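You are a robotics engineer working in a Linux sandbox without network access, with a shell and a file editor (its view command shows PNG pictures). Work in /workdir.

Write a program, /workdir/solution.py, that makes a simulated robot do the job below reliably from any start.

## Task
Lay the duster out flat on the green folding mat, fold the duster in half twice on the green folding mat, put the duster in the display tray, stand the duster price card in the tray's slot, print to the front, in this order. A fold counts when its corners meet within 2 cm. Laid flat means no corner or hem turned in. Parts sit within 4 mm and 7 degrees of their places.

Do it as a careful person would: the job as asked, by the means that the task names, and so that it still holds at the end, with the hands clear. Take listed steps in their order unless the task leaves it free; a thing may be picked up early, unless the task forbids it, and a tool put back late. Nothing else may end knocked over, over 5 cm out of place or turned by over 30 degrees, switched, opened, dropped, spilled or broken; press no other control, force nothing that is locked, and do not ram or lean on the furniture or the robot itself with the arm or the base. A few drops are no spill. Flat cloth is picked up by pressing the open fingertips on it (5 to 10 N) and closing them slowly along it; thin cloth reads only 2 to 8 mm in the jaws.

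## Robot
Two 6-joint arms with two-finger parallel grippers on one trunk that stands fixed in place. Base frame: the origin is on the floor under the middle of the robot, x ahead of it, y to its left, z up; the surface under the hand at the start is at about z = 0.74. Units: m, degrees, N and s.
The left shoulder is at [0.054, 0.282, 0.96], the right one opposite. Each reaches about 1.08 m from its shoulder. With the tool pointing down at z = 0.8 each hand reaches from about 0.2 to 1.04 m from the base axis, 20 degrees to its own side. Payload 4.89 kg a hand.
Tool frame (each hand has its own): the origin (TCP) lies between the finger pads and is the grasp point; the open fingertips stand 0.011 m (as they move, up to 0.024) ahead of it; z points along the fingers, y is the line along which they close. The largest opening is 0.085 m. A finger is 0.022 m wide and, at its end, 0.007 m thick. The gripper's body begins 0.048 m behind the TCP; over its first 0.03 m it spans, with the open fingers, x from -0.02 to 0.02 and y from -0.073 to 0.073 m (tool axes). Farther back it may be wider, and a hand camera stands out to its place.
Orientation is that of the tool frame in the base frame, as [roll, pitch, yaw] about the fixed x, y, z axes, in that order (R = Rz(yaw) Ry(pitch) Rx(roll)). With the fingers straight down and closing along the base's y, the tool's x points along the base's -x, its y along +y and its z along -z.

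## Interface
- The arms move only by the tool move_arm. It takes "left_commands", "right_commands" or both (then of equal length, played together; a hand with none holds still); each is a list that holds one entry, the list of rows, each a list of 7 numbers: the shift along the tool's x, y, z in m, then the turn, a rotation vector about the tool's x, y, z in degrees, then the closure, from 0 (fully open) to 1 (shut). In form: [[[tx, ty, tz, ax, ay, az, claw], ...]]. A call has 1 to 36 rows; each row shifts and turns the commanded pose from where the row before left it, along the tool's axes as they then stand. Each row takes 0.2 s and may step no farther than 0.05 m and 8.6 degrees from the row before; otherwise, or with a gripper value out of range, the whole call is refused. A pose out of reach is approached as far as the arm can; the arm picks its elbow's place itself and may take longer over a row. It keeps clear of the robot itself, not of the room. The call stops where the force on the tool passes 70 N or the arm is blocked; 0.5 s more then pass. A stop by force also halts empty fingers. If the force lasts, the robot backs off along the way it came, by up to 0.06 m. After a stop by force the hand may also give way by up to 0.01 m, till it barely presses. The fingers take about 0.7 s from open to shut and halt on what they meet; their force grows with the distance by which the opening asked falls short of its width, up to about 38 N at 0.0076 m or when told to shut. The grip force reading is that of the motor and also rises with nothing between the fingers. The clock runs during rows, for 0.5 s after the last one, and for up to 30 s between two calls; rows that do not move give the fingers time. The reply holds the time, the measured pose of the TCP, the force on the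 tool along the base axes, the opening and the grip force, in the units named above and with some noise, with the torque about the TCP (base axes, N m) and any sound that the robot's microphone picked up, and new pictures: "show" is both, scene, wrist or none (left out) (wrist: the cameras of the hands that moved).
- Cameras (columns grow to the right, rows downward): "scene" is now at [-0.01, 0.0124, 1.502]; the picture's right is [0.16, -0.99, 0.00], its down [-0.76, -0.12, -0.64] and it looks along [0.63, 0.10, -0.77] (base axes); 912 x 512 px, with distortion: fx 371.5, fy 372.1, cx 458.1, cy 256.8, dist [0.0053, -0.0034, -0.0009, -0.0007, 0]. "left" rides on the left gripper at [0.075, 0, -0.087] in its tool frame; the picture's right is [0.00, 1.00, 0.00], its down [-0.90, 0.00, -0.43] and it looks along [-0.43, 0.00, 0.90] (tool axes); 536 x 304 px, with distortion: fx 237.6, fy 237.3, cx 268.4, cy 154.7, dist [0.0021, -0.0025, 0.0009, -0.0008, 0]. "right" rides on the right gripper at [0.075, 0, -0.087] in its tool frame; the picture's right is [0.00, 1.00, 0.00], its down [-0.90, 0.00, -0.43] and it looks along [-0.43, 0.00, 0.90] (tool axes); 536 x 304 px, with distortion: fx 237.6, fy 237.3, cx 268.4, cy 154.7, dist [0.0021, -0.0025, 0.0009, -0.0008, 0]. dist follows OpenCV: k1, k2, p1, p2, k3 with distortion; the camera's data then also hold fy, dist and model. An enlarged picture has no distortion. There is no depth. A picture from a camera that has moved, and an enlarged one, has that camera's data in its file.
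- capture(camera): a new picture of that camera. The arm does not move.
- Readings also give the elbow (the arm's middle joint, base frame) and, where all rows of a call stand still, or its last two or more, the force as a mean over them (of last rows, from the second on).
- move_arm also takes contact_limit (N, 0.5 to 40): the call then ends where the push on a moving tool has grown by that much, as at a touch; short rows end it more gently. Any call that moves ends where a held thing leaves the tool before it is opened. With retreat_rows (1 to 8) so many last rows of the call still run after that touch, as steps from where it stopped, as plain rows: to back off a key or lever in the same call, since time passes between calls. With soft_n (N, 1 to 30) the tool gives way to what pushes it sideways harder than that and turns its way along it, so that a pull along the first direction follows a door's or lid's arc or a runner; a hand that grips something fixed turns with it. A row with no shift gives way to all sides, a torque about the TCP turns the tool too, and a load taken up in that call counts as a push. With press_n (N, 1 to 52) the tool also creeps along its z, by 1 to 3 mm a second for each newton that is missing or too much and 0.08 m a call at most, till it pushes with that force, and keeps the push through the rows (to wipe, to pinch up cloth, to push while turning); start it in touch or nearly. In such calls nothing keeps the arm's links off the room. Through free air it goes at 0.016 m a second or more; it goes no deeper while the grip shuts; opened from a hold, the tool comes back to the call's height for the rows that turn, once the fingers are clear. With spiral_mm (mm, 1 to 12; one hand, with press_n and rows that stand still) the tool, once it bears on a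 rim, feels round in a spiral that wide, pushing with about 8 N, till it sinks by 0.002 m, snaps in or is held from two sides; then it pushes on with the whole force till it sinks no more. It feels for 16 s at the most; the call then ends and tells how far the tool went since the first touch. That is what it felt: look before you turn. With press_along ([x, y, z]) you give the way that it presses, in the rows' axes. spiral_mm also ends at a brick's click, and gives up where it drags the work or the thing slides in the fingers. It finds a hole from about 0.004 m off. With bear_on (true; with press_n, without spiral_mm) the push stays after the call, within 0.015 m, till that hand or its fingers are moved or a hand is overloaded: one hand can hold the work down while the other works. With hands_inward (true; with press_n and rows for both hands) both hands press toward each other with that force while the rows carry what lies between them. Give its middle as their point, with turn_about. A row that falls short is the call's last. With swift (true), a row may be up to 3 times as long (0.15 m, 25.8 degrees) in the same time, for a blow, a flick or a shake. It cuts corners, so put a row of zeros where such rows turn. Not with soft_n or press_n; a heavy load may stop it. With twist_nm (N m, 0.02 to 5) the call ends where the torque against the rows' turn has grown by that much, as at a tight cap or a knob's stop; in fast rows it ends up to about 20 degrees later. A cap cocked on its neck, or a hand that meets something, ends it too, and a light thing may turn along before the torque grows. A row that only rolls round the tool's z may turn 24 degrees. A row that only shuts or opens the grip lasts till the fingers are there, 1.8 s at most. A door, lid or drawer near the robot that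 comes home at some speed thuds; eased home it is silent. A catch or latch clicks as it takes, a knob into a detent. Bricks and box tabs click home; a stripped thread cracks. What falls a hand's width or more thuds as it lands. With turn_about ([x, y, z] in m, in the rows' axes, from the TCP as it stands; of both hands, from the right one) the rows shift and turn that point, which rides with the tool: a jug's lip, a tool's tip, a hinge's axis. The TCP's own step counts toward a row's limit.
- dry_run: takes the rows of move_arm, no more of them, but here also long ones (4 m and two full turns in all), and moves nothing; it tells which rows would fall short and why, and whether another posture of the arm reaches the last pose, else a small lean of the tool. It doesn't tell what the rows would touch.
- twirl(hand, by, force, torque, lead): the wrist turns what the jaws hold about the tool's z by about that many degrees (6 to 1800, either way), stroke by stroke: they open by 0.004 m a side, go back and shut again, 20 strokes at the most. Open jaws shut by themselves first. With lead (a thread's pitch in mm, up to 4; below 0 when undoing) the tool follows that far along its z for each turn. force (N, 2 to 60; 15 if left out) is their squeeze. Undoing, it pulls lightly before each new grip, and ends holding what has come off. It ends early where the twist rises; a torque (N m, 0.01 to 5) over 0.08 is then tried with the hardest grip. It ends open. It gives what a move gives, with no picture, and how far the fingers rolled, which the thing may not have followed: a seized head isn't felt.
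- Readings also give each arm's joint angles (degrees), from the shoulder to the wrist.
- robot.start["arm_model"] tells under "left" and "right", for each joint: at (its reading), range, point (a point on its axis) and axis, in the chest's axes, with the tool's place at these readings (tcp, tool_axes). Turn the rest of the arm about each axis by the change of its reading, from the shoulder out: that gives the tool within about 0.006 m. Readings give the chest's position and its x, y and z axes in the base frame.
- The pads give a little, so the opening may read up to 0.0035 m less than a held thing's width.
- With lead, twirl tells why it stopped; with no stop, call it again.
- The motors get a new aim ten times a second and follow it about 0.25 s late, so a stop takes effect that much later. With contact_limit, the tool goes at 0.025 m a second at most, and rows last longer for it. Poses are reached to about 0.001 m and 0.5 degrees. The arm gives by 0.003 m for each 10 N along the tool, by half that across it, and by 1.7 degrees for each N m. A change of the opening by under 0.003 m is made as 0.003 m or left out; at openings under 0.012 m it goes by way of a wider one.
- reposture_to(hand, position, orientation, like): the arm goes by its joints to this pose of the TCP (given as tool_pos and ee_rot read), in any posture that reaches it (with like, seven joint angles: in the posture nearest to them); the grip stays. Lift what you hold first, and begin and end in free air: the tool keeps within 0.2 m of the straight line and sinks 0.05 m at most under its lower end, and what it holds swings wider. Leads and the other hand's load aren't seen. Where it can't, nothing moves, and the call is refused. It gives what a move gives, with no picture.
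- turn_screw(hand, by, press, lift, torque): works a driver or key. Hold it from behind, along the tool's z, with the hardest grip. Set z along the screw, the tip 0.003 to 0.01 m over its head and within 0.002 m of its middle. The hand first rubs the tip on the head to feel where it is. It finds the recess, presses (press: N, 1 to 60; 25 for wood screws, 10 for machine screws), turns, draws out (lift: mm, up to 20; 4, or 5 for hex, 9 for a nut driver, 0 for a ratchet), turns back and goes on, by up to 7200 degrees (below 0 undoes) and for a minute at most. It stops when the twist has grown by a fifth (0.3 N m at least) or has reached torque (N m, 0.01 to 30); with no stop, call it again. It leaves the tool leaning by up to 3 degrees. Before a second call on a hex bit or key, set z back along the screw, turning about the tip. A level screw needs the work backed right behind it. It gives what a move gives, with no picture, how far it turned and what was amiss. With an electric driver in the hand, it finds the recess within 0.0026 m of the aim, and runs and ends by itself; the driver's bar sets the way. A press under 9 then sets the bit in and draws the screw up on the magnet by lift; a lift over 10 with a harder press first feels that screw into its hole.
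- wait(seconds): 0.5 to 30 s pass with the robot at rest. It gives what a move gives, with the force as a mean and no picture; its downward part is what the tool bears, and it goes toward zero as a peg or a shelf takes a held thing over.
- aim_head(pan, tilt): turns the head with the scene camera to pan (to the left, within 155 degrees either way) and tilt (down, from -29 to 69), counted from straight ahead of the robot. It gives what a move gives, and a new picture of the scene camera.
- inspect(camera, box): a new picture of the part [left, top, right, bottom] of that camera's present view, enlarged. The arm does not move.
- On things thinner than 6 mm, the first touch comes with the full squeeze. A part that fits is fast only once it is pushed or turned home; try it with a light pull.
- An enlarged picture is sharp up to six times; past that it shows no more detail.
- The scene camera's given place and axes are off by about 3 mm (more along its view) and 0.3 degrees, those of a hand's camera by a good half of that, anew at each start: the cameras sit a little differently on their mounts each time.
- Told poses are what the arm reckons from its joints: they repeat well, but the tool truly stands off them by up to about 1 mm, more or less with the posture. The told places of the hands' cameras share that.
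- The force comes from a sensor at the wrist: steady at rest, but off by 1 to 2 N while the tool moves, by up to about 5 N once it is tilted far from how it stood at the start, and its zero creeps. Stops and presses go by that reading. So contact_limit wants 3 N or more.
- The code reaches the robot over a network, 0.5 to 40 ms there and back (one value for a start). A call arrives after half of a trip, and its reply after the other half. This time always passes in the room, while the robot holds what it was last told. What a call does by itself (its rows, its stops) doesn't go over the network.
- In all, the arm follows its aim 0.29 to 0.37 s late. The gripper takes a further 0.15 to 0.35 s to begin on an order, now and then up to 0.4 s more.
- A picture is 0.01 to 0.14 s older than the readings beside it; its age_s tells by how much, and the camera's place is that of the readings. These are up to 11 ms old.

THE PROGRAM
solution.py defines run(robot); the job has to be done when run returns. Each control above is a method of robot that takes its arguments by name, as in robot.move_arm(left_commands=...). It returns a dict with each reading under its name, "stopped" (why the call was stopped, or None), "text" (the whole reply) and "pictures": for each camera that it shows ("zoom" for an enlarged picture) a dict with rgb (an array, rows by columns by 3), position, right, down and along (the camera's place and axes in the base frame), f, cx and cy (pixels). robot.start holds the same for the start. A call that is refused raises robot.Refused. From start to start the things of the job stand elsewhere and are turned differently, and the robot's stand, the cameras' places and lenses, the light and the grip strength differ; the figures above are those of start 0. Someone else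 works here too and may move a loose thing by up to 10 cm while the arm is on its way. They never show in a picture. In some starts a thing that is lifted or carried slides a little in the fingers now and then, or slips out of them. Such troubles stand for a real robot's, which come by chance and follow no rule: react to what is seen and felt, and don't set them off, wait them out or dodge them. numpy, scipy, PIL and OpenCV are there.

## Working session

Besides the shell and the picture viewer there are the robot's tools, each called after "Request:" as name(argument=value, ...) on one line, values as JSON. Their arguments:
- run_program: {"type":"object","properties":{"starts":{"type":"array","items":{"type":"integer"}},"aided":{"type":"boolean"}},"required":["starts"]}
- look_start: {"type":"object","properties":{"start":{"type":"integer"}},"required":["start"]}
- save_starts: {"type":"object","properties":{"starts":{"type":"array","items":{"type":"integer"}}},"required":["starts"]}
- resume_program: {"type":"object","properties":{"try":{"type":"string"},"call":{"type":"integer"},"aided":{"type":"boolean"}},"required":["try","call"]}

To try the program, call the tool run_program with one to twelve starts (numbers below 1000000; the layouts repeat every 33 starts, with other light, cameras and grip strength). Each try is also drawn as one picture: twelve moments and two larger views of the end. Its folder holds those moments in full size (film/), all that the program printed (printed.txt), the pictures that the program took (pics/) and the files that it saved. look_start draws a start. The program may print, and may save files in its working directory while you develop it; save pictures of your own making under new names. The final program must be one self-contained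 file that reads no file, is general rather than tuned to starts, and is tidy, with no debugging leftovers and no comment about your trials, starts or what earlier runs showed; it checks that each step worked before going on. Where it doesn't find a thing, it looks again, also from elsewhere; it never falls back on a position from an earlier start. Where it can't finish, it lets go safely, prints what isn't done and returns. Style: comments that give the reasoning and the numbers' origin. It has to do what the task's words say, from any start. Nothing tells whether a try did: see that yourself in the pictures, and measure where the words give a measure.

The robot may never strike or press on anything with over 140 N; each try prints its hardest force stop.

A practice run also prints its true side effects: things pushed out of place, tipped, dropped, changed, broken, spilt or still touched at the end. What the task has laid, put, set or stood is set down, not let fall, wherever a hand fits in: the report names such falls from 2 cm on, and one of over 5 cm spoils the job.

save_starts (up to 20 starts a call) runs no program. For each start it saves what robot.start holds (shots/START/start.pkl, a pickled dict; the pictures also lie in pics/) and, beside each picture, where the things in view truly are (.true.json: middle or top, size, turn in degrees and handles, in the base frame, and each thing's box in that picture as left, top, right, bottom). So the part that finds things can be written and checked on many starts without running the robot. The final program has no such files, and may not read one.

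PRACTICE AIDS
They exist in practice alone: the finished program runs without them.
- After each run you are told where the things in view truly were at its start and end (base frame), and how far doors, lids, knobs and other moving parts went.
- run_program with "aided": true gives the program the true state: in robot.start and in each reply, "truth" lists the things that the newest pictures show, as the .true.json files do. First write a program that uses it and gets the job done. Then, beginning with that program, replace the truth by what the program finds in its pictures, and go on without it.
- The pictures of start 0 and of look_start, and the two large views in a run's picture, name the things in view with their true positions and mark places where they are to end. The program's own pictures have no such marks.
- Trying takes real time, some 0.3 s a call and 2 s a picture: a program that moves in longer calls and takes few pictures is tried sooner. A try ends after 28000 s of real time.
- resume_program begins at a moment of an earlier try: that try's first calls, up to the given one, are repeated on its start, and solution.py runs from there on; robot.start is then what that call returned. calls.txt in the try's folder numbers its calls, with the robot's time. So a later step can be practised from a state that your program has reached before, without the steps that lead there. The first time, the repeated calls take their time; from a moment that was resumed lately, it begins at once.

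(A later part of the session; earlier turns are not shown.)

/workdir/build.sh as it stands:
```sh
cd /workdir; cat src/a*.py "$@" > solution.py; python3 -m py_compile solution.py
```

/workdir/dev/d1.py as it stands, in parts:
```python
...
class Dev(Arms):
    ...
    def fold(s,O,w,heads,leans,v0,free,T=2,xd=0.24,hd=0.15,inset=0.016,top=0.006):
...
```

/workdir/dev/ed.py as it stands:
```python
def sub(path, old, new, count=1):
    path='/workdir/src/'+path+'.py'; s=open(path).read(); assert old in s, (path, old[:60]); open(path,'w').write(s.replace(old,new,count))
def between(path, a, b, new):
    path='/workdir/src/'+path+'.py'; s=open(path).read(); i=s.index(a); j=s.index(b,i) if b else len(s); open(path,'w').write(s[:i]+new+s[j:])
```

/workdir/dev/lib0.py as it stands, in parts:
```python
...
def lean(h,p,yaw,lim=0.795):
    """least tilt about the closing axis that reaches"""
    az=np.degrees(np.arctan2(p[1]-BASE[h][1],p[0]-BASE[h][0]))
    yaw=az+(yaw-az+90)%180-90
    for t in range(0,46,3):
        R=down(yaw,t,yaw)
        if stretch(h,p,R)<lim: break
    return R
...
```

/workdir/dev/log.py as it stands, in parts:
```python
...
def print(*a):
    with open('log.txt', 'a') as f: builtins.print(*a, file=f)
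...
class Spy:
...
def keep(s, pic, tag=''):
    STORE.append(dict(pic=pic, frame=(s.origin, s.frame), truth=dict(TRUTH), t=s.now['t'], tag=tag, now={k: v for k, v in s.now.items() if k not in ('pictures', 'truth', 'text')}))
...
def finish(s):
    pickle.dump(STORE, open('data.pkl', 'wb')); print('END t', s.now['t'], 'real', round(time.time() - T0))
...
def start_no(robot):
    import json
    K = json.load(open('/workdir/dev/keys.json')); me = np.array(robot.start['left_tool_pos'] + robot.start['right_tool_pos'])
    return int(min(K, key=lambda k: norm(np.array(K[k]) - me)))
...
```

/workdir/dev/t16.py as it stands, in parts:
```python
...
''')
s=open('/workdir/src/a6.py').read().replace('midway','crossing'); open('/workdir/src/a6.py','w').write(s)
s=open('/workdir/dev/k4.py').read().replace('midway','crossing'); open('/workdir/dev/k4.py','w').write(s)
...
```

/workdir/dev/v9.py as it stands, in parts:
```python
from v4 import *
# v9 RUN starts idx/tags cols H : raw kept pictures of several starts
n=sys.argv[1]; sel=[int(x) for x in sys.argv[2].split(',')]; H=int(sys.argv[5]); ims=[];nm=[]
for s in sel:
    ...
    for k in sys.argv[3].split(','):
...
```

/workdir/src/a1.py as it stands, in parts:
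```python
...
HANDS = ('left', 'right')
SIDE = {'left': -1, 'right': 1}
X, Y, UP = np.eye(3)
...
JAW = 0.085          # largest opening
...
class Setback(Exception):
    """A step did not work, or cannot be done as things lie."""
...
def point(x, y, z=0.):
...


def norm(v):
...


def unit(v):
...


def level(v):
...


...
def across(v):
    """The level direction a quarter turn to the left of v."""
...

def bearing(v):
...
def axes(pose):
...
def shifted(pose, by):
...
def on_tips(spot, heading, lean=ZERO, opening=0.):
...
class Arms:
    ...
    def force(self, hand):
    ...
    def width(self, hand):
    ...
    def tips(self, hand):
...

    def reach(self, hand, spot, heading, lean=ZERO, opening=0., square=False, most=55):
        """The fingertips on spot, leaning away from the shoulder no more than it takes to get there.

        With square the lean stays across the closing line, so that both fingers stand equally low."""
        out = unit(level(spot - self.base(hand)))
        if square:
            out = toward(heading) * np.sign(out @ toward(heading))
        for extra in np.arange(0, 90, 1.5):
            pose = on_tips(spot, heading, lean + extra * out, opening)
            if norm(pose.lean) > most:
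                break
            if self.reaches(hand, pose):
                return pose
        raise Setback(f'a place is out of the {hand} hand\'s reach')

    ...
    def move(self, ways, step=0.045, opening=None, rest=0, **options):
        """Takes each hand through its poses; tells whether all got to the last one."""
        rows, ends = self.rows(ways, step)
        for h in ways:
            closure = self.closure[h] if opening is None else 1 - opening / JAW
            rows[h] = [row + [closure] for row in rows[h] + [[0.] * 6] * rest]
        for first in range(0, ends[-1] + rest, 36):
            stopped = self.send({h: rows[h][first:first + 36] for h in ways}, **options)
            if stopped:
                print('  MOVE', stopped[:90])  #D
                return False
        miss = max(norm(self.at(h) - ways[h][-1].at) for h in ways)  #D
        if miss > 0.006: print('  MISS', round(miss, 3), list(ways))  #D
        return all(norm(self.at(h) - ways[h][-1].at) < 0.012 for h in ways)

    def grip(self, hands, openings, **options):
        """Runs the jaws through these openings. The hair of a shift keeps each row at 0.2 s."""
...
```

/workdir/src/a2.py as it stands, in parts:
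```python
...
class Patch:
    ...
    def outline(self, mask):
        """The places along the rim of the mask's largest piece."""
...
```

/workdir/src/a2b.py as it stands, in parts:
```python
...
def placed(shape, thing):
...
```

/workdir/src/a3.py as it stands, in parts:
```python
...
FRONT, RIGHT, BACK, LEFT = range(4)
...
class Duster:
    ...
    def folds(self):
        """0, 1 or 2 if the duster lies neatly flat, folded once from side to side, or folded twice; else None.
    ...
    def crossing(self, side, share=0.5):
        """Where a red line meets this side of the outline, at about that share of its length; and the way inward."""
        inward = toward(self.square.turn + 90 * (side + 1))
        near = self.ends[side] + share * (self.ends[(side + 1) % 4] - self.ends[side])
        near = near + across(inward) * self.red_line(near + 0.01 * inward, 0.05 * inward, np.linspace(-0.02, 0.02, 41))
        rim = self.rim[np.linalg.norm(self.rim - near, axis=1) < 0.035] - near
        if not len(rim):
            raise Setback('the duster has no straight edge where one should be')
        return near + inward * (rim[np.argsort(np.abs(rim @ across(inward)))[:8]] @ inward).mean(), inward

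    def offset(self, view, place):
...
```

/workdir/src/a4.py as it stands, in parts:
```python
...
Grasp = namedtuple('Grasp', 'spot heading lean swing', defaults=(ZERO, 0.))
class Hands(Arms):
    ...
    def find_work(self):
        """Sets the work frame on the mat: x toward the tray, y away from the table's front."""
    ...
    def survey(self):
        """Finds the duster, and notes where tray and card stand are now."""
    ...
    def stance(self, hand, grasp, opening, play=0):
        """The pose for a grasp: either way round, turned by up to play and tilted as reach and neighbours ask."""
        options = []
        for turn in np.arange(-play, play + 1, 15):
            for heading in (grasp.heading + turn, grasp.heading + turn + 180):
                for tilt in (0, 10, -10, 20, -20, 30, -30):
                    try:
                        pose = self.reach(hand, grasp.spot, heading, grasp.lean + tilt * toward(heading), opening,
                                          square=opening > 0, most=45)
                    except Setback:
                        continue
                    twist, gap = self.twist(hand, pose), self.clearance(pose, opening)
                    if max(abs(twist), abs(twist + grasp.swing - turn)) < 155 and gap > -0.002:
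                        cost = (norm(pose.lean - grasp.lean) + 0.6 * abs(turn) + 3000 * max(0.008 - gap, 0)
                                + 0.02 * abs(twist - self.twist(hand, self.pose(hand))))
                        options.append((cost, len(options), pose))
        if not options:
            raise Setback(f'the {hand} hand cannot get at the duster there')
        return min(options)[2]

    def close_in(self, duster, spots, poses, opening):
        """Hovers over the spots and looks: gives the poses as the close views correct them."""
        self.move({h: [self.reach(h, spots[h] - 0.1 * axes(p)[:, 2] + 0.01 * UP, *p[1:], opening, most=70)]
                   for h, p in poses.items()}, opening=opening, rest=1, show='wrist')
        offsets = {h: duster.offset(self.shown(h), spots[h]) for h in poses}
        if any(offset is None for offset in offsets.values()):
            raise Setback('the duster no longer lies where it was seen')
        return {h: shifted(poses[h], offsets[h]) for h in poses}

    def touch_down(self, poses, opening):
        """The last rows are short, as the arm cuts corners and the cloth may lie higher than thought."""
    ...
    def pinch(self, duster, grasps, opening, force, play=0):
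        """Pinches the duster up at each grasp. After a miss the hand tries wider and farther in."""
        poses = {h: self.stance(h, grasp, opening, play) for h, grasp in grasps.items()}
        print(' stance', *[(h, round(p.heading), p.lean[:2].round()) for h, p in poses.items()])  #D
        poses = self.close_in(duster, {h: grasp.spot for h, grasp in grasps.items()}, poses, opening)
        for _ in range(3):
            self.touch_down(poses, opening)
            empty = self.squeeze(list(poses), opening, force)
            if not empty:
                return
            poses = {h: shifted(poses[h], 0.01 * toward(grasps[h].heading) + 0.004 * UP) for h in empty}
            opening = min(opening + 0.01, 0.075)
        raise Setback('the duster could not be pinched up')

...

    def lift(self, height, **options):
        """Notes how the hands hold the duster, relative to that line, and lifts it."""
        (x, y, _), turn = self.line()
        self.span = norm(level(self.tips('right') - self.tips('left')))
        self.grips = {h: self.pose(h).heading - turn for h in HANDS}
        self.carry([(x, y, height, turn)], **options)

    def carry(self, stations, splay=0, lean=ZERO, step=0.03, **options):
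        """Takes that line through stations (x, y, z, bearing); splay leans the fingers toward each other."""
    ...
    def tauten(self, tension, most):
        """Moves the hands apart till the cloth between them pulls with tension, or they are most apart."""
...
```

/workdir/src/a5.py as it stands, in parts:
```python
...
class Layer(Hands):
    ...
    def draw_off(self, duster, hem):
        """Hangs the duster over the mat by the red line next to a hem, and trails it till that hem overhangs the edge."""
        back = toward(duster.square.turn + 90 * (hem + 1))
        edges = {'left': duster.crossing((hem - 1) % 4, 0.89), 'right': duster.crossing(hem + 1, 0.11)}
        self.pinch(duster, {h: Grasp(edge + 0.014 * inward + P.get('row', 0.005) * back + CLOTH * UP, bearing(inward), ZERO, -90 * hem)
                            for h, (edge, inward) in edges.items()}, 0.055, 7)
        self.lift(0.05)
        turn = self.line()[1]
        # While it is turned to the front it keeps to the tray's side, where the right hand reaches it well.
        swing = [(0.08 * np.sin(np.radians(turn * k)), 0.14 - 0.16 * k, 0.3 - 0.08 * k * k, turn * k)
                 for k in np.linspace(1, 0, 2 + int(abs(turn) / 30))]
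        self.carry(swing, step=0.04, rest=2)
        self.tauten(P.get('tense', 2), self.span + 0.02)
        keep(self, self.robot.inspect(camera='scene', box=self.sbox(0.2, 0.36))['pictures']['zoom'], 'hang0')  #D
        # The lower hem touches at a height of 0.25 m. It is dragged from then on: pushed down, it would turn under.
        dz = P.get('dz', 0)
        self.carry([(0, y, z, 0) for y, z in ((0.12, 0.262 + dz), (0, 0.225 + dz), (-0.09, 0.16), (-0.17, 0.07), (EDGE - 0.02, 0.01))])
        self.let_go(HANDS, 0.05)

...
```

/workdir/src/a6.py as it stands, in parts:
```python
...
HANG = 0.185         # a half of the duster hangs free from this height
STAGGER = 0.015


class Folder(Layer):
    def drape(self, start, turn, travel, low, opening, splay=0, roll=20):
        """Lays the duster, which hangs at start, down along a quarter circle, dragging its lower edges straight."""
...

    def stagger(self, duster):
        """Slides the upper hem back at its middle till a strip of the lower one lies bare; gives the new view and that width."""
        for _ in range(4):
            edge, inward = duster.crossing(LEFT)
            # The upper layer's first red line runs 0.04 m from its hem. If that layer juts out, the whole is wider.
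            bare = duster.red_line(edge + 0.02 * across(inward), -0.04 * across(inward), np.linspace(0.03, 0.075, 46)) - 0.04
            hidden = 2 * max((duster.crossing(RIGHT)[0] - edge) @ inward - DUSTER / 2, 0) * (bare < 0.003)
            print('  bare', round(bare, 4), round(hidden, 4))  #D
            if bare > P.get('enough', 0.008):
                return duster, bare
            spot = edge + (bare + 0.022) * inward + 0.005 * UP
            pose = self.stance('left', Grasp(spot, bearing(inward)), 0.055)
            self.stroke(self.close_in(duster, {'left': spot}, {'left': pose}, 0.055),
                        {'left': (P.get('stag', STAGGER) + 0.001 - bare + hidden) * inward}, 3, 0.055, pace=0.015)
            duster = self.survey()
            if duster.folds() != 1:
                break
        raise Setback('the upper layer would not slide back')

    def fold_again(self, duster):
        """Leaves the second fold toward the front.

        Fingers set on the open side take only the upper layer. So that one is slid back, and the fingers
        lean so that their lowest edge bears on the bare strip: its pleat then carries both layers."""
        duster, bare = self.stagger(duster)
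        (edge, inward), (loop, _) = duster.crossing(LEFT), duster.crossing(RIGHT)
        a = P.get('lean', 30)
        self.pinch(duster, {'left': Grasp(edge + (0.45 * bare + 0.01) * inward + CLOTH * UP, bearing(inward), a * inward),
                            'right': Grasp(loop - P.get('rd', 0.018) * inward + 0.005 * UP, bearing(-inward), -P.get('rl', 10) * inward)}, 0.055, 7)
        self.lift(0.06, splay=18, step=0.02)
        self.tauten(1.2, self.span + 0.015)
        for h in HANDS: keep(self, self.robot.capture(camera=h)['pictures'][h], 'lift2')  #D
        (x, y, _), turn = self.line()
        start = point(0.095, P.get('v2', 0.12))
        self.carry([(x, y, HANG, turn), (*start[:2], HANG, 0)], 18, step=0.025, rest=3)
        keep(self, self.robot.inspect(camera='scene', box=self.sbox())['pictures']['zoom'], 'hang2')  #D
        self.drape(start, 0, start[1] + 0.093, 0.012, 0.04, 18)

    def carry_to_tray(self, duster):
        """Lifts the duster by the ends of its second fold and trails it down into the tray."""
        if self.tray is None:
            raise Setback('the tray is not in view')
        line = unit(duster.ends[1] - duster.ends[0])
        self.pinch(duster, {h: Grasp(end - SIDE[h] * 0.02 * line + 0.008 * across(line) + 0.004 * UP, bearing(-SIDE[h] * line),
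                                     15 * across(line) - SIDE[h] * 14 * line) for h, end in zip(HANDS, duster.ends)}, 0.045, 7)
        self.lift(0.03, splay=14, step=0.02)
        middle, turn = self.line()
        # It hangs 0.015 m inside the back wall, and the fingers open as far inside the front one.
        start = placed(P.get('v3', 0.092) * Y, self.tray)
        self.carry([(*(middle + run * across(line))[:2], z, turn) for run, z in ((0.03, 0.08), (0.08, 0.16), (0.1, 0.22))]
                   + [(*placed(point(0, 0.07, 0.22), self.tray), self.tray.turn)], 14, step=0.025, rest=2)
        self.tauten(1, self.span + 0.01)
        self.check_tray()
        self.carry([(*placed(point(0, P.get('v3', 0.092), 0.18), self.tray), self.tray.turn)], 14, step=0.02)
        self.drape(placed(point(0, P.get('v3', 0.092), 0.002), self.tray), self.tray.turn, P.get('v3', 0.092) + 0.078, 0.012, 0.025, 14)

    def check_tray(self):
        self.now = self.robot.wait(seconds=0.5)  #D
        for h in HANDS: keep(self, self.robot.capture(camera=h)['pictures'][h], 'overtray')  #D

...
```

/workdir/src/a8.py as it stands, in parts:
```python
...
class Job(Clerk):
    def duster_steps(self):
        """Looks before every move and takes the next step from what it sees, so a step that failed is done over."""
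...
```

View /workdir/view/v.png

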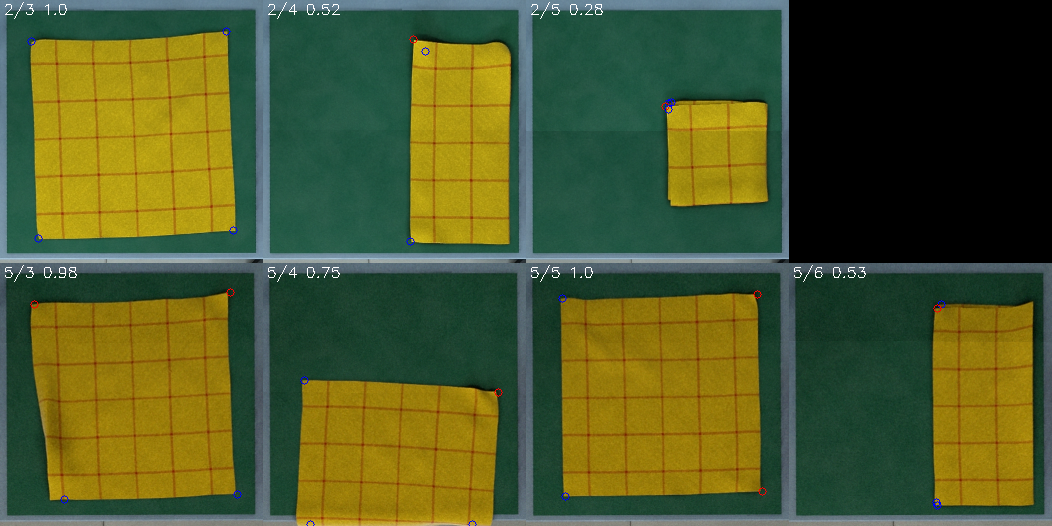

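```bash
cd /workdir/dev; cat > e.py <<'EOF'
from ed import *
sub('a1', '''        """Takes each hand through its poses; tells whether all got to the last one."""
        rows, ends = self.rows(ways, step)
        for h in ways:
            closure = self.closure[h] if opening is None else 1 - opening / JAW
            rows[h] = [row + [closure] for row in rows[h] + [[0.] * 6] * rest]
''', '''        """Takes each hand through its poses, with one opening or one for each; tells whether all got to the last."""
        rows, ends = self.rows(ways, step)
        counts = np.diff([0] + ends[:-1] + [ends[-1] + rest])
        for h in ways:
            closure = self.closure[h] if opening is None else 1 - np.asarray(opening) / JAW
            closures = np.repeat(np.broadcast_to(closure, len(ends)), counts)
            rows[h] = [row + [closure] for row, closure in zip(rows[h] + [[0.] * 6] * rest, closures)]
''')
sub('a3', '''        rim = self.rim[np.linalg.norm(self.rim - near, axis=1) < 0.035] - near
        if not len(rim):
            raise Setback('the duster has no straight edge where one should be')
        return near + inward * (rim[np.argsort(np.abs(rim @ across(inward)))[:8]] @ inward).mean(), inward
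''', '''        return self.edge(near, inward), inward

    def edge(self, near, inward):
        """Where the line through near, along inward, meets the outline."""
        rim = self.rim[np.linalg.norm(self.rim - near, axis=1) < 0.035] - near
        if not len(rim):
            raise Setback('the duster has no straight edge where one should be')
        return near + inward * (rim[np.argsort(np.abs(rim @ across(inward)))[:8]] @ inward).mean()
''')
sub('a4', "square=opening > 0, most=45)", "square=opening > 0, most=max(45, norm(grasp.lean) + 8))")
sub('a4', '''"""Hovers over the spots and looks: gives the poses as the close views correct them."""''', '''"""Hovers over the spots and looks: gives how far off the close views show them."""''')
sub('a4', "        return {h: shifted(poses[h], offsets[h]) for h in poses}\n", "        return offsets\n")
sub('a4', "        poses = self.close_in(duster, {h: grasp.spot for h, grasp in grasps.items()}, poses, opening)\n",
 "        offsets = self.close_in(duster, {h: grasp.spot for h, grasp in grasps.items()}, poses, opening)\n        poses = {h: shifted(poses[h], offsets[h]) for h in poses}\n")
sub('a5', "P.get('row', 0.005) * back", "-0.017 * back")
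sub('a5', "edge + 0.014 * inward + -0.017 * back", "edge + 0.014 * inward - 0.017 * back")
sub('a5', "        dz = P.get('dz', 0)\n", "")
sub('a5', "(0.12, 0.262 + dz), (0, 0.225 + dz)", "(0.12, 0.284), (0, 0.247)")
sub('a5', "at a height of 0.25 m", "at a height of 0.27 m")
sub('a5', "P.get('tense', 2)", "2")
s=open('/workdir/src/a6.py').read()
a=s.index('    def stagger(self'); b=s.index('    def check_tray(self')
s=s[:a]+'''    def fold_again(self, duster):
        """Leaves the second fold toward the front.

        A pinch on the open side would take the upper layer alone. So the right hand lifts the first fold's middle
        until a ridge of both layers runs out to the hems, and the left one closes on that."""
        (edge, _), (loop, _) = duster.crossing(LEFT), duster.crossing(RIGHT)
        inward = unit(loop - edge)
        spot = edge + 0.014 * inward + P.get('z2', 0.005) * UP
        pose = self.stance('left', Grasp(spot, bearing(inward), 18 * inward), 0.05)
        self.move({'left': [shifted(pose, 0.09 * UP - 0.06 * inward)]}, opening=0.05)
        self.pinch(duster, {'right': Grasp(loop - P.get('rd', 0.005) * inward + 0.005 * UP, bearing(-inward), -P.get('rl', 10) * inward)}, 0.055, 7)
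        self.move({'right': [self.reach('right', edge + 0.15 * inward + 0.032 * UP, self.pose('right').heading, -25 * inward)]},
                  step=0.015, rest=1)
        keep(self, self.robot.capture(camera='left')['pictures']['left'], 'ridge')  #D
        self.touch_down({'left': on_tips(spot, *pose[1:])}, 0.05)
        self.grip(['left'], list(np.linspace(0.05, 0, 8)) + [0] * 3)
        print(' squeeze', [self.width(x) for x in HANDS])  #D
        keep(self, self.robot.capture(camera='left')['pictures']['left'], 'taken')  #D
        self.lift(0.06, norm(self.tips('left') - self.tips('right')) - 0.004, splay=18, step=0.015)
        self.tauten(1.2, self.span + 0.02)
        for h in HANDS: keep(self, self.robot.capture(camera=h)['pictures'][h], 'lift2')  #D
        self.lay_square()

    def lay_square(self):
        (x, y, _), turn = self.line()
        start = point(0.097, 0.12)
        self.carry([(x, y, HANG, turn), (*start[:2], HANG, 0)], 18, step=0.025, rest=3)
        self.drape(start, 0, start[1] + 0.093, 0.012, 0.025, 18, P.get('roll2', 35))

    def scoop(self, duster):
        """Takes the ends of the second fold and lifts the duster by them.

        A finger drawn over the top would shift the upper half. So the hands lean far over: the upper
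        finger comes straight down, while the lower one slides along the mat and under the fold."""
        line = unit(duster.ends[1] - duster.ends[0])
        back = across(line)
        roll, opening, depth = P.get('scoop', (50, 0.03, 0.018))
        spots = {h: duster.edge(end - SIDE[h] * 0.02 * line, back) for h, end in zip(HANDS, duster.ends)}
        poses = {h: self.stance(h, Grasp(spots[h] + depth * back, bearing(-SIDE[h] * line), roll * back - SIDE[h] * 14 * line), 0)
                 for h in HANDS}
        print(' stance', *[(h, round(p.heading), p.lean[:2].round()) for h, p in poses.items()])  #D
        # Seen from an upright hand, the fold's height does not shift its place across the fold.
        offsets = self.close_in(duster, spots, {h: p._replace(lean=-SIDE[h] * 14 * line) for h, p in poses.items()}, opening)
        openings = np.linspace(opening, 0, 8)
        ways = {}
        for h, pose in poses.items():
            lower = axes(pose)[:, 1] * -np.sign(axes(pose)[2, 1])
            ways[h] = [on_tips(spots[h] + (depth + offsets[h] @ back) * back + level(lower) * o / 2, *pose[1:], o) for o in openings]
        self.touch_down({h: shifted(ways[h][0], -0.015 * back) for h in HANDS}, opening)
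        self.move(ways, step=0.008, opening=openings, rest=3)
        print(' squeeze', [self.width(h) for h in HANDS], self.force('left'), self.force('right'))  #D
        for h in HANDS: keep(self, self.robot.capture(camera=h)['pictures'][h], 'scooped')  #D
        self.lift(0.02, splay=14, lean=roll * back, step=0.02)
        middle, turn = self.line()
        self.carry([(*(middle + run * back)[:2], z, turn) for run, z in ((0.03, 0.08), (0.08, 0.16), (0.1, 0.2))], 14, step=0.025)
        print(' held', [self.width(h) for h in HANDS], self.force('left') - self.force('right'))  #D

    def carry_to_tray(self, duster):
        """Lifts the duster by the ends of its second fold and trails it down into the tray."""
        if self.tray is None:
            raise Setback('the tray is not in view')
        self.scoop(duster)
        # It hangs 0.015 m inside the back wall, and the fingers open as far inside the front one.
        self.carry([(*placed(point(0, 0.07, 0.22), self.tray), self.tray.turn)], 14, step=0.025, rest=2)
        self.check_tray()
        self.carry([(*placed(point(0, P.get('v3', 0.092), 0.18), self.tray), self.tray.turn)], 14, step=0.02)
        self.drape(placed(point(0, P.get('v3', 0.092), 0.002), self.tray), self.tray.turn, P.get('v3', 0.092) + 0.078, 0.012, 0.025, 14)

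'''+s[b:]
s=s.replace("STAGGER = 0.015\n","")
open('/workdir/src/a6.py','w').write(s)
sub('a4', '''    def lift(self, height, **options):''', '''    def lift(self, height, span=None, **options):''')
sub('a4', '''        self.span = norm(level(self.tips('right') - self.tips('left')))
        self.grips''', '''        self.span = span or norm(level(self.tips('right') - self.tips('left')))
        self.grips''')
EOF
python3 e.py; cat > k5.py <<'EOF'
STARTS = [0, 2, 3, 26, 32, 33, 66, 99, 5, 165, 27, 231]
V = [(50, 0.03, 0.018), (50, 0.04, 0.025), (35, 0.03, 0.015), (50, 0.03, 0.011)]
class Dev(Job):
    def carry_to_tray(self, duster):
        for j in range(3):
            P['scoop'] = V[(P['k'] + j) % 4]; print('variant', P['scoop'])
            self.scoop(duster); self.lay_square(); duster = self.survey()
            if duster.folds() != 2: raise RuntimeError('spoilt')
        P['scoop'] = V[(P['k'] + 3) % 4]; print('variant', P['scoop'])
        super().carry_to_tray(duster)
def run(robot):
    s = Dev(Spy(robot)); k = P['k'] = STARTS.index(start_no(robot)); P['stop'] = 1; P['moves'] = 9
    P['rd'] = (0.005, 0.009, 0.013)[k % 3]; print('variant', P['rd'])
    try:
        s.find_work(); s.duster_steps()
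    except Exception as e:
        print('FAIL', traceback.format_exc()[-500:])
    finish(s)
EOF
cd ..; sh build.sh dev/log.py dev/k5.py; ls dev; cat dev/sm.py
```

```text
c1.py
c2.py
c3.py
c3a.py
c3b.py
c4.py
c5.py
c5h.py
d1.py
d2.py
d3.py
d4.py
d5.py
d6.py
d7.py
data.py
e.py
e1.py
e10.py
e11.py
e12.py
e13.py
e14.py
e15.py
e16.py
e17.py
e18.py
e2.py
e3.py
e4.py
e5.py
e6.py
e7.py
e8.py
e9.py
ed.py
k1.py
k2.py
k3.py
k4.py
k5.py
keys.json
keys.py
last.py
lib0.py
list.py
log.py
m1.py
mont.py
s2.py
s3.py
s4.py
s5.py
s6.py
sm.py
t1.py
t10.py
t11.py
t12.py
t13.py
t14.py
t15.py
t16.py
t17.py
t2.py
t3.py
t4.py
t5.py
t6.py
t7.py
t8.py
t9.py
util.py
v1.py
v10.py
v2.py
v3.py
v4.py
v5.py
v6.py
v7.py
v8.py
v9.py
import sys,re,glob
# compact story of each try
for d in sorted(glob.glob('/workdir/runs/%03d_start*'%int(sys.argv[1])),key=lambda d:int(d.split('start')[-1])):
    s=d.split('start')[-1]
    if len(sys.argv)>2 and s not in sys.argv[2].split(','): continue
    out=[];k=-1
    for l in open(d+'/log.txt'):
        l=l.rstrip()
        if l.startswith(('SURVEY','TRAY')):
            k+=l.startswith('S'); m=re.search(r'folds (\S+) area (\S+)',l); t=re.search(r'true (\[.*?\])',l); tr=''
            if t:
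                v=[int(x) for x in t.group(1)[1:-1].split()]
                if min(v)<70: tr=str(sorted(v)[:2] if max(v)>200 else v).replace(' ','')
            g=re.search(r'GAP (\d+)',l)
            if g: tr='<'+g.group(1)+'>'
            out.append((f'{k}:' if l[0]=='S' else 'TRAY:')+(f"{m.group(1)[0]}/{m.group(2)}" if m else 'none')+tr)
        elif l.startswith(('UP','OFF','PULL','STEP','FETCH','variant')): out.append(l.replace(' ',''))
        elif 'Setback:' in l and 'raise' not in l: out.append('!'+l.split('Setback:')[1][:42].strip()+'!')
        elif re.match(r'\w*Error',l): out.append('!!'+l[:80])
        elif l.startswith((' tap',' spiral')): out.append(l[1:].split(']')[0].replace('  ',' ')+']')
        elif l.startswith('END'): out.append(l)
    print(s+':',' '.join(out)); print()
```

```bash
cd /workdir; sed -i 's/square=False, most=55/square=False, most=60/' src/a1.py; sh build.sh dev/log.py dev/k5.py
```

```text
(no output)
```

Request:
run_program(starts=[0,2,3,26,32,33,66,99,5,165,27,231], aided=true)

```text
start 0: the program ran to its end; ended at 227 s after 110 calls; force stops 0; side effects: none; picture: runs/049_start0/film.png
truly, at the start (base frame, m): duster middle [0.859, 0.192, 0.759], its own corners [[0.842, 0.275, 0.743], [0.771, 0.186, 0.743], [0.803, 0.039, 0.743], [0.993, 0.248, 0.743]], 41% lying open; green folding mat top [0.776, 0.206, 0.742], turned -135.0 degrees; tray top [0.497, 0.005, 0.744], turned -135.0 degrees; duster price card middle [0.64, -0.088, 0.782], turned -139.0 degrees; card stand middle [0.641, -0.089, 0.752], turned -139.0 degrees; display tray middle [0.502, 0.001, 0.765], turned -135.0 degrees
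truly, at the end (base frame, m): duster middle [0.696, 0.15, 0.746], its own corners [[0.797, 0.124, 0.745], [0.801, 0.129, 0.75], [0.8, 0.149, 0.747], [0.796, 0.147, 0.743]], 28% lying open; green folding mat top [0.776, 0.206, 0.742], turned -135.0 degrees; tray top [0.497, 0.005, 0.744], turned -135.0 degrees; duster price card middle [0.64, -0.088, 0.782], turned -139.0 degrees; display tray middle [0.502, 0.001, 0.765], turned -135.0 degrees; card stand middle [0.641, -0.089, 0.752], turned -139.0 degrees

start 2: the program ran to its end; ended at 330 s after 156 calls; force stops 0; side effects: none; picture: runs/049_start2/film.png
truly, at the start (base frame, m): duster middle [0.822, 0.109, 0.759], its own corners [[0.817, 0.201, 0.743], [0.739, 0.115, 0.743], [0.775, -0.041, 0.743], [0.933, 0.146, 0.743]], 40% lying open; green folding mat top [0.741, 0.171, 0.742], turned -135.0 degrees; tray top [0.462, -0.03, 0.744], turned -135.0 degrees; duster price card middle [0.655, -0.168, 0.782], turned -154.0 degrees; card stand middle [0.656, -0.169, 0.752], turned -154.0 degrees; display tray middle [0.466, -0.035, 0.765], turned -135.0 degrees; travel bottle middle [0.858, 0.457, 0.793], turned -163.0 degrees; price ticket middle [0.946, 0.412, 0.808], turned -135.0 degrees; travel bottle middle [0.9, 0.521, 0.793], turned -150.0 degrees
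truly, at the end (base frame, m): duster middle [0.456, -0.024, 0.748], its own corners [[0.56, -0.025, 0.747], [0.56, -0.028, 0.751], [0.562, -0.026, 0.753], [0.557, -0.024, 0.745]], 27% lying open; green folding mat top [0.741, 0.171, 0.742], turned -135.0 degrees; tray top [0.462, -0.03, 0.744], turned -135.0 degrees; duster price card middle [0.655, -0.168, 0.782], turned -154.0 degrees; display tray middle [0.466, -0.035, 0.765], turned -135.0 degrees

start 3: the program ran to its end; ended at 218 s after 96 calls; force stops 0; side effects: none; picture: runs/049_start3/film.png
truly, at the start (base frame, m): duster middle [0.828, 0.201, 0.758], its own corners [[0.81, 0.28, 0.743], [0.762, 0.182, 0.743], [0.777, 0.057, 0.743], [0.955, 0.217, 0.743]], 39% lying open; green folding mat top [0.741, 0.242, 0.742], turned -135.0 degrees; tray top [0.462, 0.04, 0.744], turned -135.0 degrees; duster price card middle [0.711, -0.144, 0.782], turned -156.0 degrees; card stand middle [0.711, -0.145, 0.752], turned -156.0 degrees; travel bottle middle [0.858, 0.528, 0.793], turned -163.0 degrees; travel bottle middle [0.9, 0.592, 0.793], turned -150.0 degrees; price ticket middle [0.946, 0.483, 0.808], turned -135.0 degrees; display tray middle [0.466, 0.036, 0.765], turned -135.0 degrees; travel bottle middle [0.964, 0.634, 0.793], turned -95.0 degrees; price ticket middle [1.007, 0.543, 0.808], turned -135.0 degrees
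truly, at the end (base frame, m): duster middle [0.639, 0.161, 0.755], its own corners [[0.711, 0.115, 0.743], [0.707, 0.066, 0.743], [0.752, 0.194, 0.747], [0.741, 0.199, 0.743]], 32% lying open; green folding mat top [0.741, 0.242, 0.742], turned -135.0 degrees; tray top [0.462, 0.04, 0.744], turned -135.0 degrees; duster price card middle [0.711, -0.144, 0.782], turned -156.0 degrees; display tray middle [0.466, 0.036, 0.765], turned -135.0 degrees

start 26: the program ran to its end; ended at 280 s after 133 calls; force stops 0; side effects: none; picture: runs/049_start26/film.png
truly, at the start (base frame, m): duster middle [0.755, 0.239, 0.761], its own corners [[0.753, 0.333, 0.743], [0.669, 0.209, 0.743], [0.69, 0.142, 0.743], [0.894, 0.255, 0.743]], 37% lying open; green folding mat top [0.741, 0.313, 0.742], turned -135.0 degrees; tray top [0.462, 0.111, 0.744], turned -135.0 degrees; duster price card middle [0.616, -0.026, 0.782], turned -139.0 degrees; card stand middle [0.616, -0.026, 0.752], turned -139.0 degrees; display tray middle [0.466, 0.107, 0.765], turned -135.0 degrees; travel bottle middle [0.858, 0.599, 0.793], turned -163.0 degrees; travel bottle middle [0.9, 0.663, 0.793], turned -150.0 degrees; price ticket middle [0.946, 0.553, 0.808], turned -135.0 degrees
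truly, at the end (base frame, m): duster middle [0.657, 0.258, 0.746], its own corners [[0.765, 0.249, 0.743], [0.764, 0.245, 0.749], [0.759, 0.259, 0.748], [0.753, 0.268, 0.744]], 28% lying open; green folding mat top [0.741, 0.313, 0.742], turned -135.0 degrees; tray top [0.462, 0.111, 0.744], turned -135.0 degrees; duster price card middle [0.616, -0.026, 0.782], turned -139.0 degrees; display tray middle [0.466, 0.107, 0.765], turned -135.0 degrees; card stand middle [0.616, -0.026, 0.752], turned -139.0 degrees

start 32: the program ran to its end; ended at 239 s after 110 calls; force stops 0; side effects: none; picture: runs/049_start32/film.png
truly, at the start (base frame, m): duster middle [0.787, 0.13, 0.758], its own corners [[0.769, 0.211, 0.743], [0.7, 0.126, 0.743], [0.737, -0.011, 0.77], [0.886, 0.164, 0.743]], 37% lying open; green folding mat top [0.741, 0.171, 0.742], turned -135.0 degrees; tray top [0.462, -0.03, 0.744], turned -135.0 degrees; duster price card middle [0.65, -0.166, 0.782], turned -146.0 degrees; card stand middle [0.651, -0.167, 0.752], turned -146.0 degrees; display tray middle [0.466, -0.035, 0.765], turned -135.0 degrees; travel bottle middle [0.858, 0.457, 0.793], turned -163.0 degrees; price ticket middle [0.946, 0.412, 0.808], turned -135.0 degrees; travel bottle middle [0.9, 0.521, 0.793], turned -150.0 degrees; price ticket middle [1.007, 0.473, 0.808], turned -135.0 degrees
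truly, at the end (base frame, m): duster middle [0.636, 0.113, 0.756], its own corners [[0.712, 0.085, 0.743], [0.735, 0.123, 0.743], [0.743, 0.083, 0.743], [0.733, 0.09, 0.745]], 27% lying open; green folding mat top [0.741, 0.171, 0.742], turned -135.0 degrees; tray top [0.462, -0.03, 0.744], turned -135.0 degrees; duster price card middle [0.65, -0.166, 0.782], turned -146.0 degrees; display tray middle [0.466, -0.035, 0.765], turned -135.0 degrees

start 33: the program ran to its end; ended at 202 s after 88 calls; force stops 0; side effects: none; picture: runs/049_start33/film.png
truly, at the start (base frame, m): duster middle [0.859, 0.192, 0.759], its own corners [[0.842, 0.275, 0.743], [0.771, 0.186, 0.743], [0.803, 0.039, 0.743], [0.993, 0.248, 0.743]], 41% lying open; green folding mat top [0.776, 0.206, 0.742], turned -135.0 degrees; tray top [0.497, 0.005, 0.744], turned -135.0 degrees; duster price card middle [0.64, -0.088, 0.782], turned -139.0 degrees; card stand middle [0.641, -0.089, 0.752], turned -139.0 degrees; travel bottle middle [0.893, 0.493, 0.793], turned -163.0 degrees; display tray middle [0.502, 0.001, 0.765], turned -135.0 degrees; price ticket middle [0.981, 0.447, 0.808], turned -135.0 degrees; travel bottle middle [0.936, 0.556, 0.793], turned -150.0 degrees
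truly, at the end (base frame, m): duster middle [0.674, 0.129, 0.752], its own corners [[0.706, 0.04, 0.743], [0.734, 0.024, 0.755], [0.781, 0.172, 0.758], [0.77, 0.158, 0.743]], 33% lying open; green folding mat top [0.776, 0.206, 0.742], turned -135.0 degrees; tray top [0.497, 0.005, 0.744], turned -135.0 degrees; duster price card middle [0.64, -0.088, 0.782], turned -139.0 degrees; display tray middle [0.502, 0.001, 0.765], turned -135.0 degrees; card stand middle [0.641, -0.089, 0.752], turned -139.0 degrees

start 66: the program ran to its end; ended at 312 s after 155 calls; force stops 0; side effects: none; picture: runs/049_start66/film.png
truly, at the start (base frame, m): duster middle [0.859, 0.192, 0.759], its own corners [[0.842, 0.275, 0.743], [0.771, 0.186, 0.743], [0.803, 0.039, 0.743], [0.993, 0.248, 0.743]], 41% lying open; green folding mat top [0.776, 0.206, 0.742], turned -135.0 degrees; tray top [0.497, 0.005, 0.744], turned -135.0 degrees; duster price card middle [0.64, -0.088, 0.782], turned -139.0 degrees; card stand middle [0.641, -0.089, 0.752], turned -139.0 degrees; display tray middle [0.502, 0.001, 0.765], turned -135.0 degrees; travel bottle middle [0.893, 0.493, 0.793], turned -163.0 degrees; price ticket middle [0.981, 0.447, 0.808], turned -135.0 degrees
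truly, at the end (base frame, m): duster middle [0.49, 0.011, 0.748], its own corners [[0.597, 0.008, 0.747], [0.596, 0.006, 0.75], [0.595, 0.007, 0.757], [0.585, 0.012, 0.745]], 27% lying open; green folding mat top [0.776, 0.206, 0.742], turned -135.0 degrees; tray top [0.496, 0.007, 0.744], turned -135.0 degrees; duster price card middle [0.64, -0.088, 0.782], turned -139.0 degrees; display tray middle [0.5, 0.002, 0.765], turned -135.0 degrees; card stand middle [0.641, -0.089, 0.752], turned -139.0 degrees

start 99: the program ran to its end; ended at 336 s after 160 calls; force stops 0; side effects: none; picture: runs/049_start99/film.png
truly, at the start (base frame, m): duster middle [0.859, 0.192, 0.759], its own corners [[0.842, 0.275, 0.743], [0.771, 0.186, 0.743], [0.803, 0.039, 0.743], [0.993, 0.248, 0.743]], 41% lying open; green folding mat top [0.776, 0.206, 0.742], turned -135.0 degrees; tray top [0.497, 0.005, 0.744], turned -135.0 degrees; duster price card middle [0.64, -0.088, 0.782], turned -139.0 degrees; card stand middle [0.641, -0.089, 0.752], turned -139.0 degrees; display tray middle [0.502, 0.001, 0.765], turned -135.0 degrees
truly, at the end (base frame, m): duster middle [0.489, 0.017, 0.748], its own corners [[0.595, 0.014, 0.747], [0.595, 0.012, 0.75], [0.595, 0.015, 0.754], [0.587, 0.02, 0.745]], 27% lying open; green folding mat top [0.776, 0.206, 0.742], turned -135.0 degrees; tray top [0.495, 0.008, 0.744], turned -135.0 degrees; duster price card middle [0.64, -0.089, 0.782], turned -139.0 degrees; display tray middle [0.499, 0.003, 0.765], turned -135.0 degrees

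start 5: the program ran to its end; ended at 312 s after 137 calls; force stops 0; side effects: none; picture: runs/049_start5/film.png
truly, at the start (base frame, m): duster middle [0.819, 0.295, 0.759], its own corners [[0.809, 0.38, 0.743], [0.731, 0.296, 0.743], [0.758, 0.161, 0.743], [0.937, 0.325, 0.743]], 41% lying open; green folding mat top [0.741, 0.313, 0.742], turned -135.0 degrees; tray top [0.462, 0.111, 0.744], turned -135.0 degrees; duster price card middle [0.662, -0.053, 0.782], turned -164.0 degrees; card stand middle [0.662, -0.054, 0.752], turned -164.0 degrees; display tray middle [0.466, 0.107, 0.765], turned -135.0 degrees; travel bottle middle [0.858, 0.599, 0.793], turned -163.0 degrees; price ticket middle [0.946, 0.553, 0.808], turned -135.0 degrees; travel bottle middle [0.9, 0.663, 0.793], turned -150.0 degrees
truly, at the end (base frame, m): duster middle [0.643, 0.236, 0.756], its own corners [[0.75, 0.266, 0.743], [0.744, 0.271, 0.743], [0.691, 0.186, 0.75], [0.716, 0.165, 0.743]], 31% lying open; green folding mat top [0.741, 0.313, 0.742], turned -135.0 degrees; tray top [0.462, 0.111, 0.744], turned -135.0 degrees; duster price card middle [0.662, -0.053, 0.782], turned -164.0 degrees; display tray middle [0.466, 0.107, 0.765], turned -135.0 degrees; travel bottle middle [0.858, 0.599, 0.793], turned -163.0 degrees; price ticket middle [0.946, 0.553, 0.808], turned -135.0 degrees; card stand middle [0.662, -0.054, 0.752], turned -164.0 degrees; travel bottle middle [0.9, 0.663, 0.793], turned -150.0 degrees; price ticket middle [1.007, 0.614, 0.808], turned -135.0 degrees; travel bottle middle [0.964, 0.705, 0.793], turned -95.0 degrees

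start 165: the program ran to its end; ended at 210 s after 97 calls; force stops 0; side effects: none; picture: runs/049_start165/film.png
truly, at the start (base frame, m): duster middle [0.859, 0.192, 0.759], its own corners [[0.842, 0.275, 0.743], [0.771, 0.186, 0.743], [0.803, 0.039, 0.743], [0.993, 0.248, 0.743]], 41% lying open; green folding mat top [0.776, 0.206, 0.742], turned -135.0 degrees; tray top [0.497, 0.005, 0.744], turned -135.0 degrees; duster price card middle [0.64, -0.088, 0.782], turned -139.0 degrees; card stand middle [0.641, -0.089, 0.752], turned -139.0 degrees; display tray middle [0.502, 0.001, 0.765], turned -135.0 degrees; travel bottle middle [0.893, 0.493, 0.793], turned -163.0 degrees; price ticket middle [0.981, 0.447, 0.808], turned -135.0 degrees; travel bottle middle [0.936, 0.556, 0.793], turned -150.0 degrees
truly, at the end (base frame, m): duster middle [0.672, 0.115, 0.754], its own corners [[0.704, 0.031, 0.743], [0.689, -0.007, 0.756], [0.786, 0.163, 0.748], [0.781, 0.159, 0.743]], 34% lying open; green folding mat top [0.776, 0.206, 0.742], turned -135.0 degrees; tray top [0.497, 0.005, 0.744], turned -135.0 degrees; duster price card middle [0.64, -0.088, 0.782], turned -139.0 degrees; display tray middle [0.502, 0.001, 0.765], turned -135.0 degrees; card stand middle [0.641, -0.089, 0.752], turned -139.0 degrees

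start 27: the program ran to its end; ended at 328 s after 151 calls; force stops 0; side effects: none; picture: runs/049_start27/film.png
truly, at the start (base frame, m): duster middle [0.75, 0.107, 0.76], its own corners [[0.756, 0.193, 0.743], [0.657, 0.126, 0.743], [0.668, 0.005, 0.743], [0.885, 0.084, 0.743]], 40% lying open; green folding mat top [0.741, 0.171, 0.742], turned -135.0 degrees; tray top [0.462, -0.03, 0.744], turned -135.0 degrees; duster price card middle [0.633, -0.136, 0.782], turned -101.0 degrees; card stand middle [0.634, -0.136, 0.752], turned -101.0 degrees; travel bottle middle [0.858, 0.457, 0.793], turned -163.0 degrees; display tray middle [0.466, -0.035, 0.765], turned -135.0 degrees; price ticket middle [0.946, 0.412, 0.808], turned -135.0 degrees; travel bottle middle [0.9, 0.521, 0.793], turned -150.0 degrees
truly, at the end (base frame, m): duster middle [0.659, 0.119, 0.746], its own corners [[0.759, 0.125, 0.743], [0.76, 0.125, 0.755], [0.764, 0.108, 0.744], [0.766, 0.103, 0.743]], 28% lying open; green folding mat top [0.741, 0.171, 0.742], turned -135.0 degrees; tray top [0.462, -0.03, 0.744], turned -135.0 degrees; duster price card middle [0.633, -0.136, 0.782], turned -101.0 degrees; display tray middle [0.466, -0.035, 0.765], turned -135.0 degrees

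start 231: the program ran to its end; ended at 206 s after 88 calls; force stops 0; side effects: none; picture: runs/049_start231/film.png
truly, at the start (base frame, m): duster middle [0.859, 0.192, 0.759], its own corners [[0.842, 0.275, 0.743], [0.771, 0.186, 0.743], [0.803, 0.039, 0.743], [0.993, 0.248, 0.743]], 41% lying open; green folding mat top [0.776, 0.206, 0.742], turned -135.0 degrees; tray top [0.497, 0.005, 0.744], turned -135.0 degrees; duster price card middle [0.64, -0.088, 0.782], turned -139.0 degrees; travel bottle middle [0.893, 0.493, 0.793], turned -163.0 degrees; card stand middle [0.641, -0.089, 0.752], turned -139.0 degrees; price ticket middle [0.981, 0.447, 0.808], turned -135.0 degrees; travel bottle middle [0.936, 0.556, 0.793], turned -150.0 degrees; display tray middle [0.502, 0.001, 0.765], turned -135.0 degrees; price ticket middle [1.042, 0.508, 0.808], turned -135.0 degrees; travel bottle middle [0.999, 0.599, 0.793], turned -95.0 degrees
truly, at the end (base frame, m): duster middle [0.674, 0.127, 0.751], its own corners [[0.727, 0.066, 0.743], [0.737, 0.023, 0.753], [0.783, 0.155, 0.744], [0.778, 0.159, 0.743]], 33% lying open; green folding mat top [0.776, 0.206, 0.742], turned -135.0 degrees; tray top [0.497, 0.005, 0.744], turned -135.0 degrees; duster price card middle [0.639, -0.089, 0.782], turned -139.0 degrees; display tray middle [0.502, 0.001, 0.765], turned -135.0 degrees; card stand middle [0.641, -0.089, 0.752], turned -139.0 degrees
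```

```bash
cd /workdir; python3 dev/sm.py 049
```

```text
0: variant0.005 0:N/0.38 UP 1:N/0.94 OFF0 2:N/0.8 PULL 3:0/0.99 STEP0 4:1/0.5[2,3] STEP1 5:2/0.26<51> STEP2 variant(50,0.03,0.018) 6:N/0.27<25> !!RuntimeError: spoilt END t 226.9 real 855

2: variant0.009 0:N/0.37 UP 1:N/0.89 OFF0 2:N/0.8 PULL 3:0/0.99 STEP0 4:1/0.5[2,5] STEP1 5:2/0.26<16> STEP2 variant(50,0.04,0.025) 6:2/0.25<13> variant(35,0.03,0.015) 7:2/0.26<10> variant(50,0.03,0.011) 8:2/0.26<9> variant(50,0.03,0.018) TRAY:2/0.25<10> END t 329.9 real 1381

3: variant0.013 0:N/0.37 UP 1:N/0.87 OFF0 2:N/0.81 PULL 3:0/1.0 STEP0 4:1/0.5[3,5] STEP1 5:N/0.31[49,136,13,89] END t 217.2 real 837

5: variant0.013 0:N/0.39 UP 1:N/0.76 OFF0 2:N/0.78 PULL 3:N/0.97 OFF1 4:N/0.85 PULL 5:N/0.91 OFF1 6:N/0.85 PULL 7:0/0.99 STEP0 8:1/0.5[6,23] STEP1 !the duster is not folded in the tray! END t 312.2 real 1221

26: variant0.005 0:N/0.35 UP 1:N/0.8 OFF0 2:N/0.8 PULL 3:0/0.99 STEP0 4:1/0.5[5,6] STEP1 5:2/0.25<27> STEP2 variant(50,0.03,0.011) 6:2/0.26<26> variant(50,0.03,0.018) !a hand did not get down to the duster! 7:2/0.26<26> STEP2 variant(50,0.03,0.011) !a hand did not get down to the duster! 8:2/0.26<26> STEP2 variant(50,0.03,0.011) !a hand did not get down to the duster! 9:2/0.26<26> STEP2 variant(50,0.03,0.011) !a hand did not get down to the duster! !the duster is not folded in the tray! END t 279.7 real 1038

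27: variant0.009 0:N/0.38 UP 1:N/0.82 OFF0 2:N/0.81 PULL 3:N/1.0 OFF1 !the hands could not follow their way! 4:N/0.7 OFF1 5:N/0.79 PULL 6:0/1.0 STEP0 7:1/0.5[10,13] STEP1 8:2/0.26<20> STEP2 variant(35,0.03,0.015) 9:N/0.27<26> !!RuntimeError: spoilt END t 328.2 real 1317

32: variant0.009 0:N/0.38 UP 1:N/0.81 OFF0 2:N/0.79 PULL 3:N/0.99 OFF1 4:N/0.82 PULL 5:0/1.0 STEP0 6:1/0.52[2,10] STEP1 7:N/0.25<44> END t 238.7 real 893

33: variant0.013 0:N/0.39 UP 1:N/0.78 OFF0 2:N/0.78 PULL 3:0/0.98 STEP0 4:1/0.5[4,9] STEP1 5:N/0.33[34,155,23,134] END t 201.6 real 763

66: variant0.005 0:N/0.38 UP 1:N/0.81 OFF0 2:N/0.79 PULL 3:0/0.98 STEP0 4:1/0.49[2,3] STEP1 5:2/0.25<15> STEP2 variant(35,0.03,0.015) 6:2/0.25<11> variant(50,0.03,0.011) 7:2/0.25<14> variant(50,0.03,0.018) 8:2/0.25<14> variant(50,0.04,0.025) TRAY:2/0.26<16> END t 312.3 real 1408

99: variant0.009 0:N/0.38 UP 1:N/0.9 OFF0 2:N/0.81 PULL 3:0/1.0 STEP0 4:1/0.5[4,7] STEP1 5:2/0.26<13> STEP2 variant(50,0.03,0.011) 6:2/0.25<14> variant(50,0.03,0.018) 7:2/0.25<16> variant(50,0.04,0.025) 8:2/0.25<14> variant(35,0.03,0.015) TRAY:2/0.25<13> END t 335.9 real 1419

165: variant0.005 0:N/0.38 UP 1:N/0.87 OFF0 2:N/0.79 PULL 3:0/0.99 STEP0 4:1/0.5[4,5] STEP1 5:N/0.33[43,196,8,149] END t 209.5 real 757

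231: variant0.013 0:N/0.39 UP 1:N/0.89 OFF0 2:N/0.81 PULL 3:0/1.0 STEP0 4:1/0.5[1,5] STEP1 5:N/0.32[45,140,6,106] END t 205.9 real 821
```

```bash
cd /workdir; python3 dev/v9.py 049 0,26,66,165,2,27,32,99,3,33,231,5 ridge,taken 6 200; for s in 0 26 66 165 2 27 32 99 3 33 231 5; do echo -n "== $s "; sed -n '/STEP 1/,/SURVEY/p' runs/049_start$s/log.txt | grep -E 'squeeze|taut|offset' | cut -c1-70 | tr '\n' '|' ; echo; done
```

```text
== 0   offset [2 0] 0.001| squeeze [0.0028]| squeeze [0.0039, 0.0028]| taut 0.4 0.145:2.0|
== 26   offset [3 2] 0.001| squeeze [0.0033]| squeeze [0.0048, 0.0033]| taut -0.8 0.145:0.0|
== 66   offset [2 0] 0.001| squeeze [0.0027]| squeeze [0.0036, 0.0027]| taut -0.1 0.144:1.0|
== 165   offset [5 2] 0.001| squeeze [0.0]| squeeze [0.002]| squeeze [0.002, 0.002]| taut 0.8 0.144:2.6|
== 2   offset [0 2] 0.001| squeeze [0.0055]| squeeze [0.0059, 0.0055]| taut -0.2 0.145:0.7|
== 27   offset [3 1] 0.0| squeeze [0.0027]| squeeze [0.0072, 0.0027]| taut 0.3 0.144:2.5 0.144:1.8|
== 32   offset [-7  1] 0.007| squeeze [0.0023]| squeeze [0.002, 0.0023]| taut -0.3 0.144:1.2|
== 99   offset [3 0] 0.001| squeeze [0.0037]| squeeze [0.0064, 0.0037]| taut 0.4 0.144:1.0|
== 3   offset [0 1] 0.001| squeeze [0.0031]| squeeze [0.0023, 0.0027]| taut 0.2 0.145:1.8|
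== 33   offset [3 0] 0.0| squeeze [0.0024]| squeeze [0.002, 0.0024]| taut -0.0 0.144:1.8|
== 231   offset [3 4] 0.0| squeeze [0.0028]| squeeze [0.0025, 0.0028]| taut 0.1 0.144:1.8|
== 5   offset [ 5 -1] 0.0| squeeze [0.0024]| squeeze [0.002, 0.0024]| taut 0.3 0.145:1.6|
```

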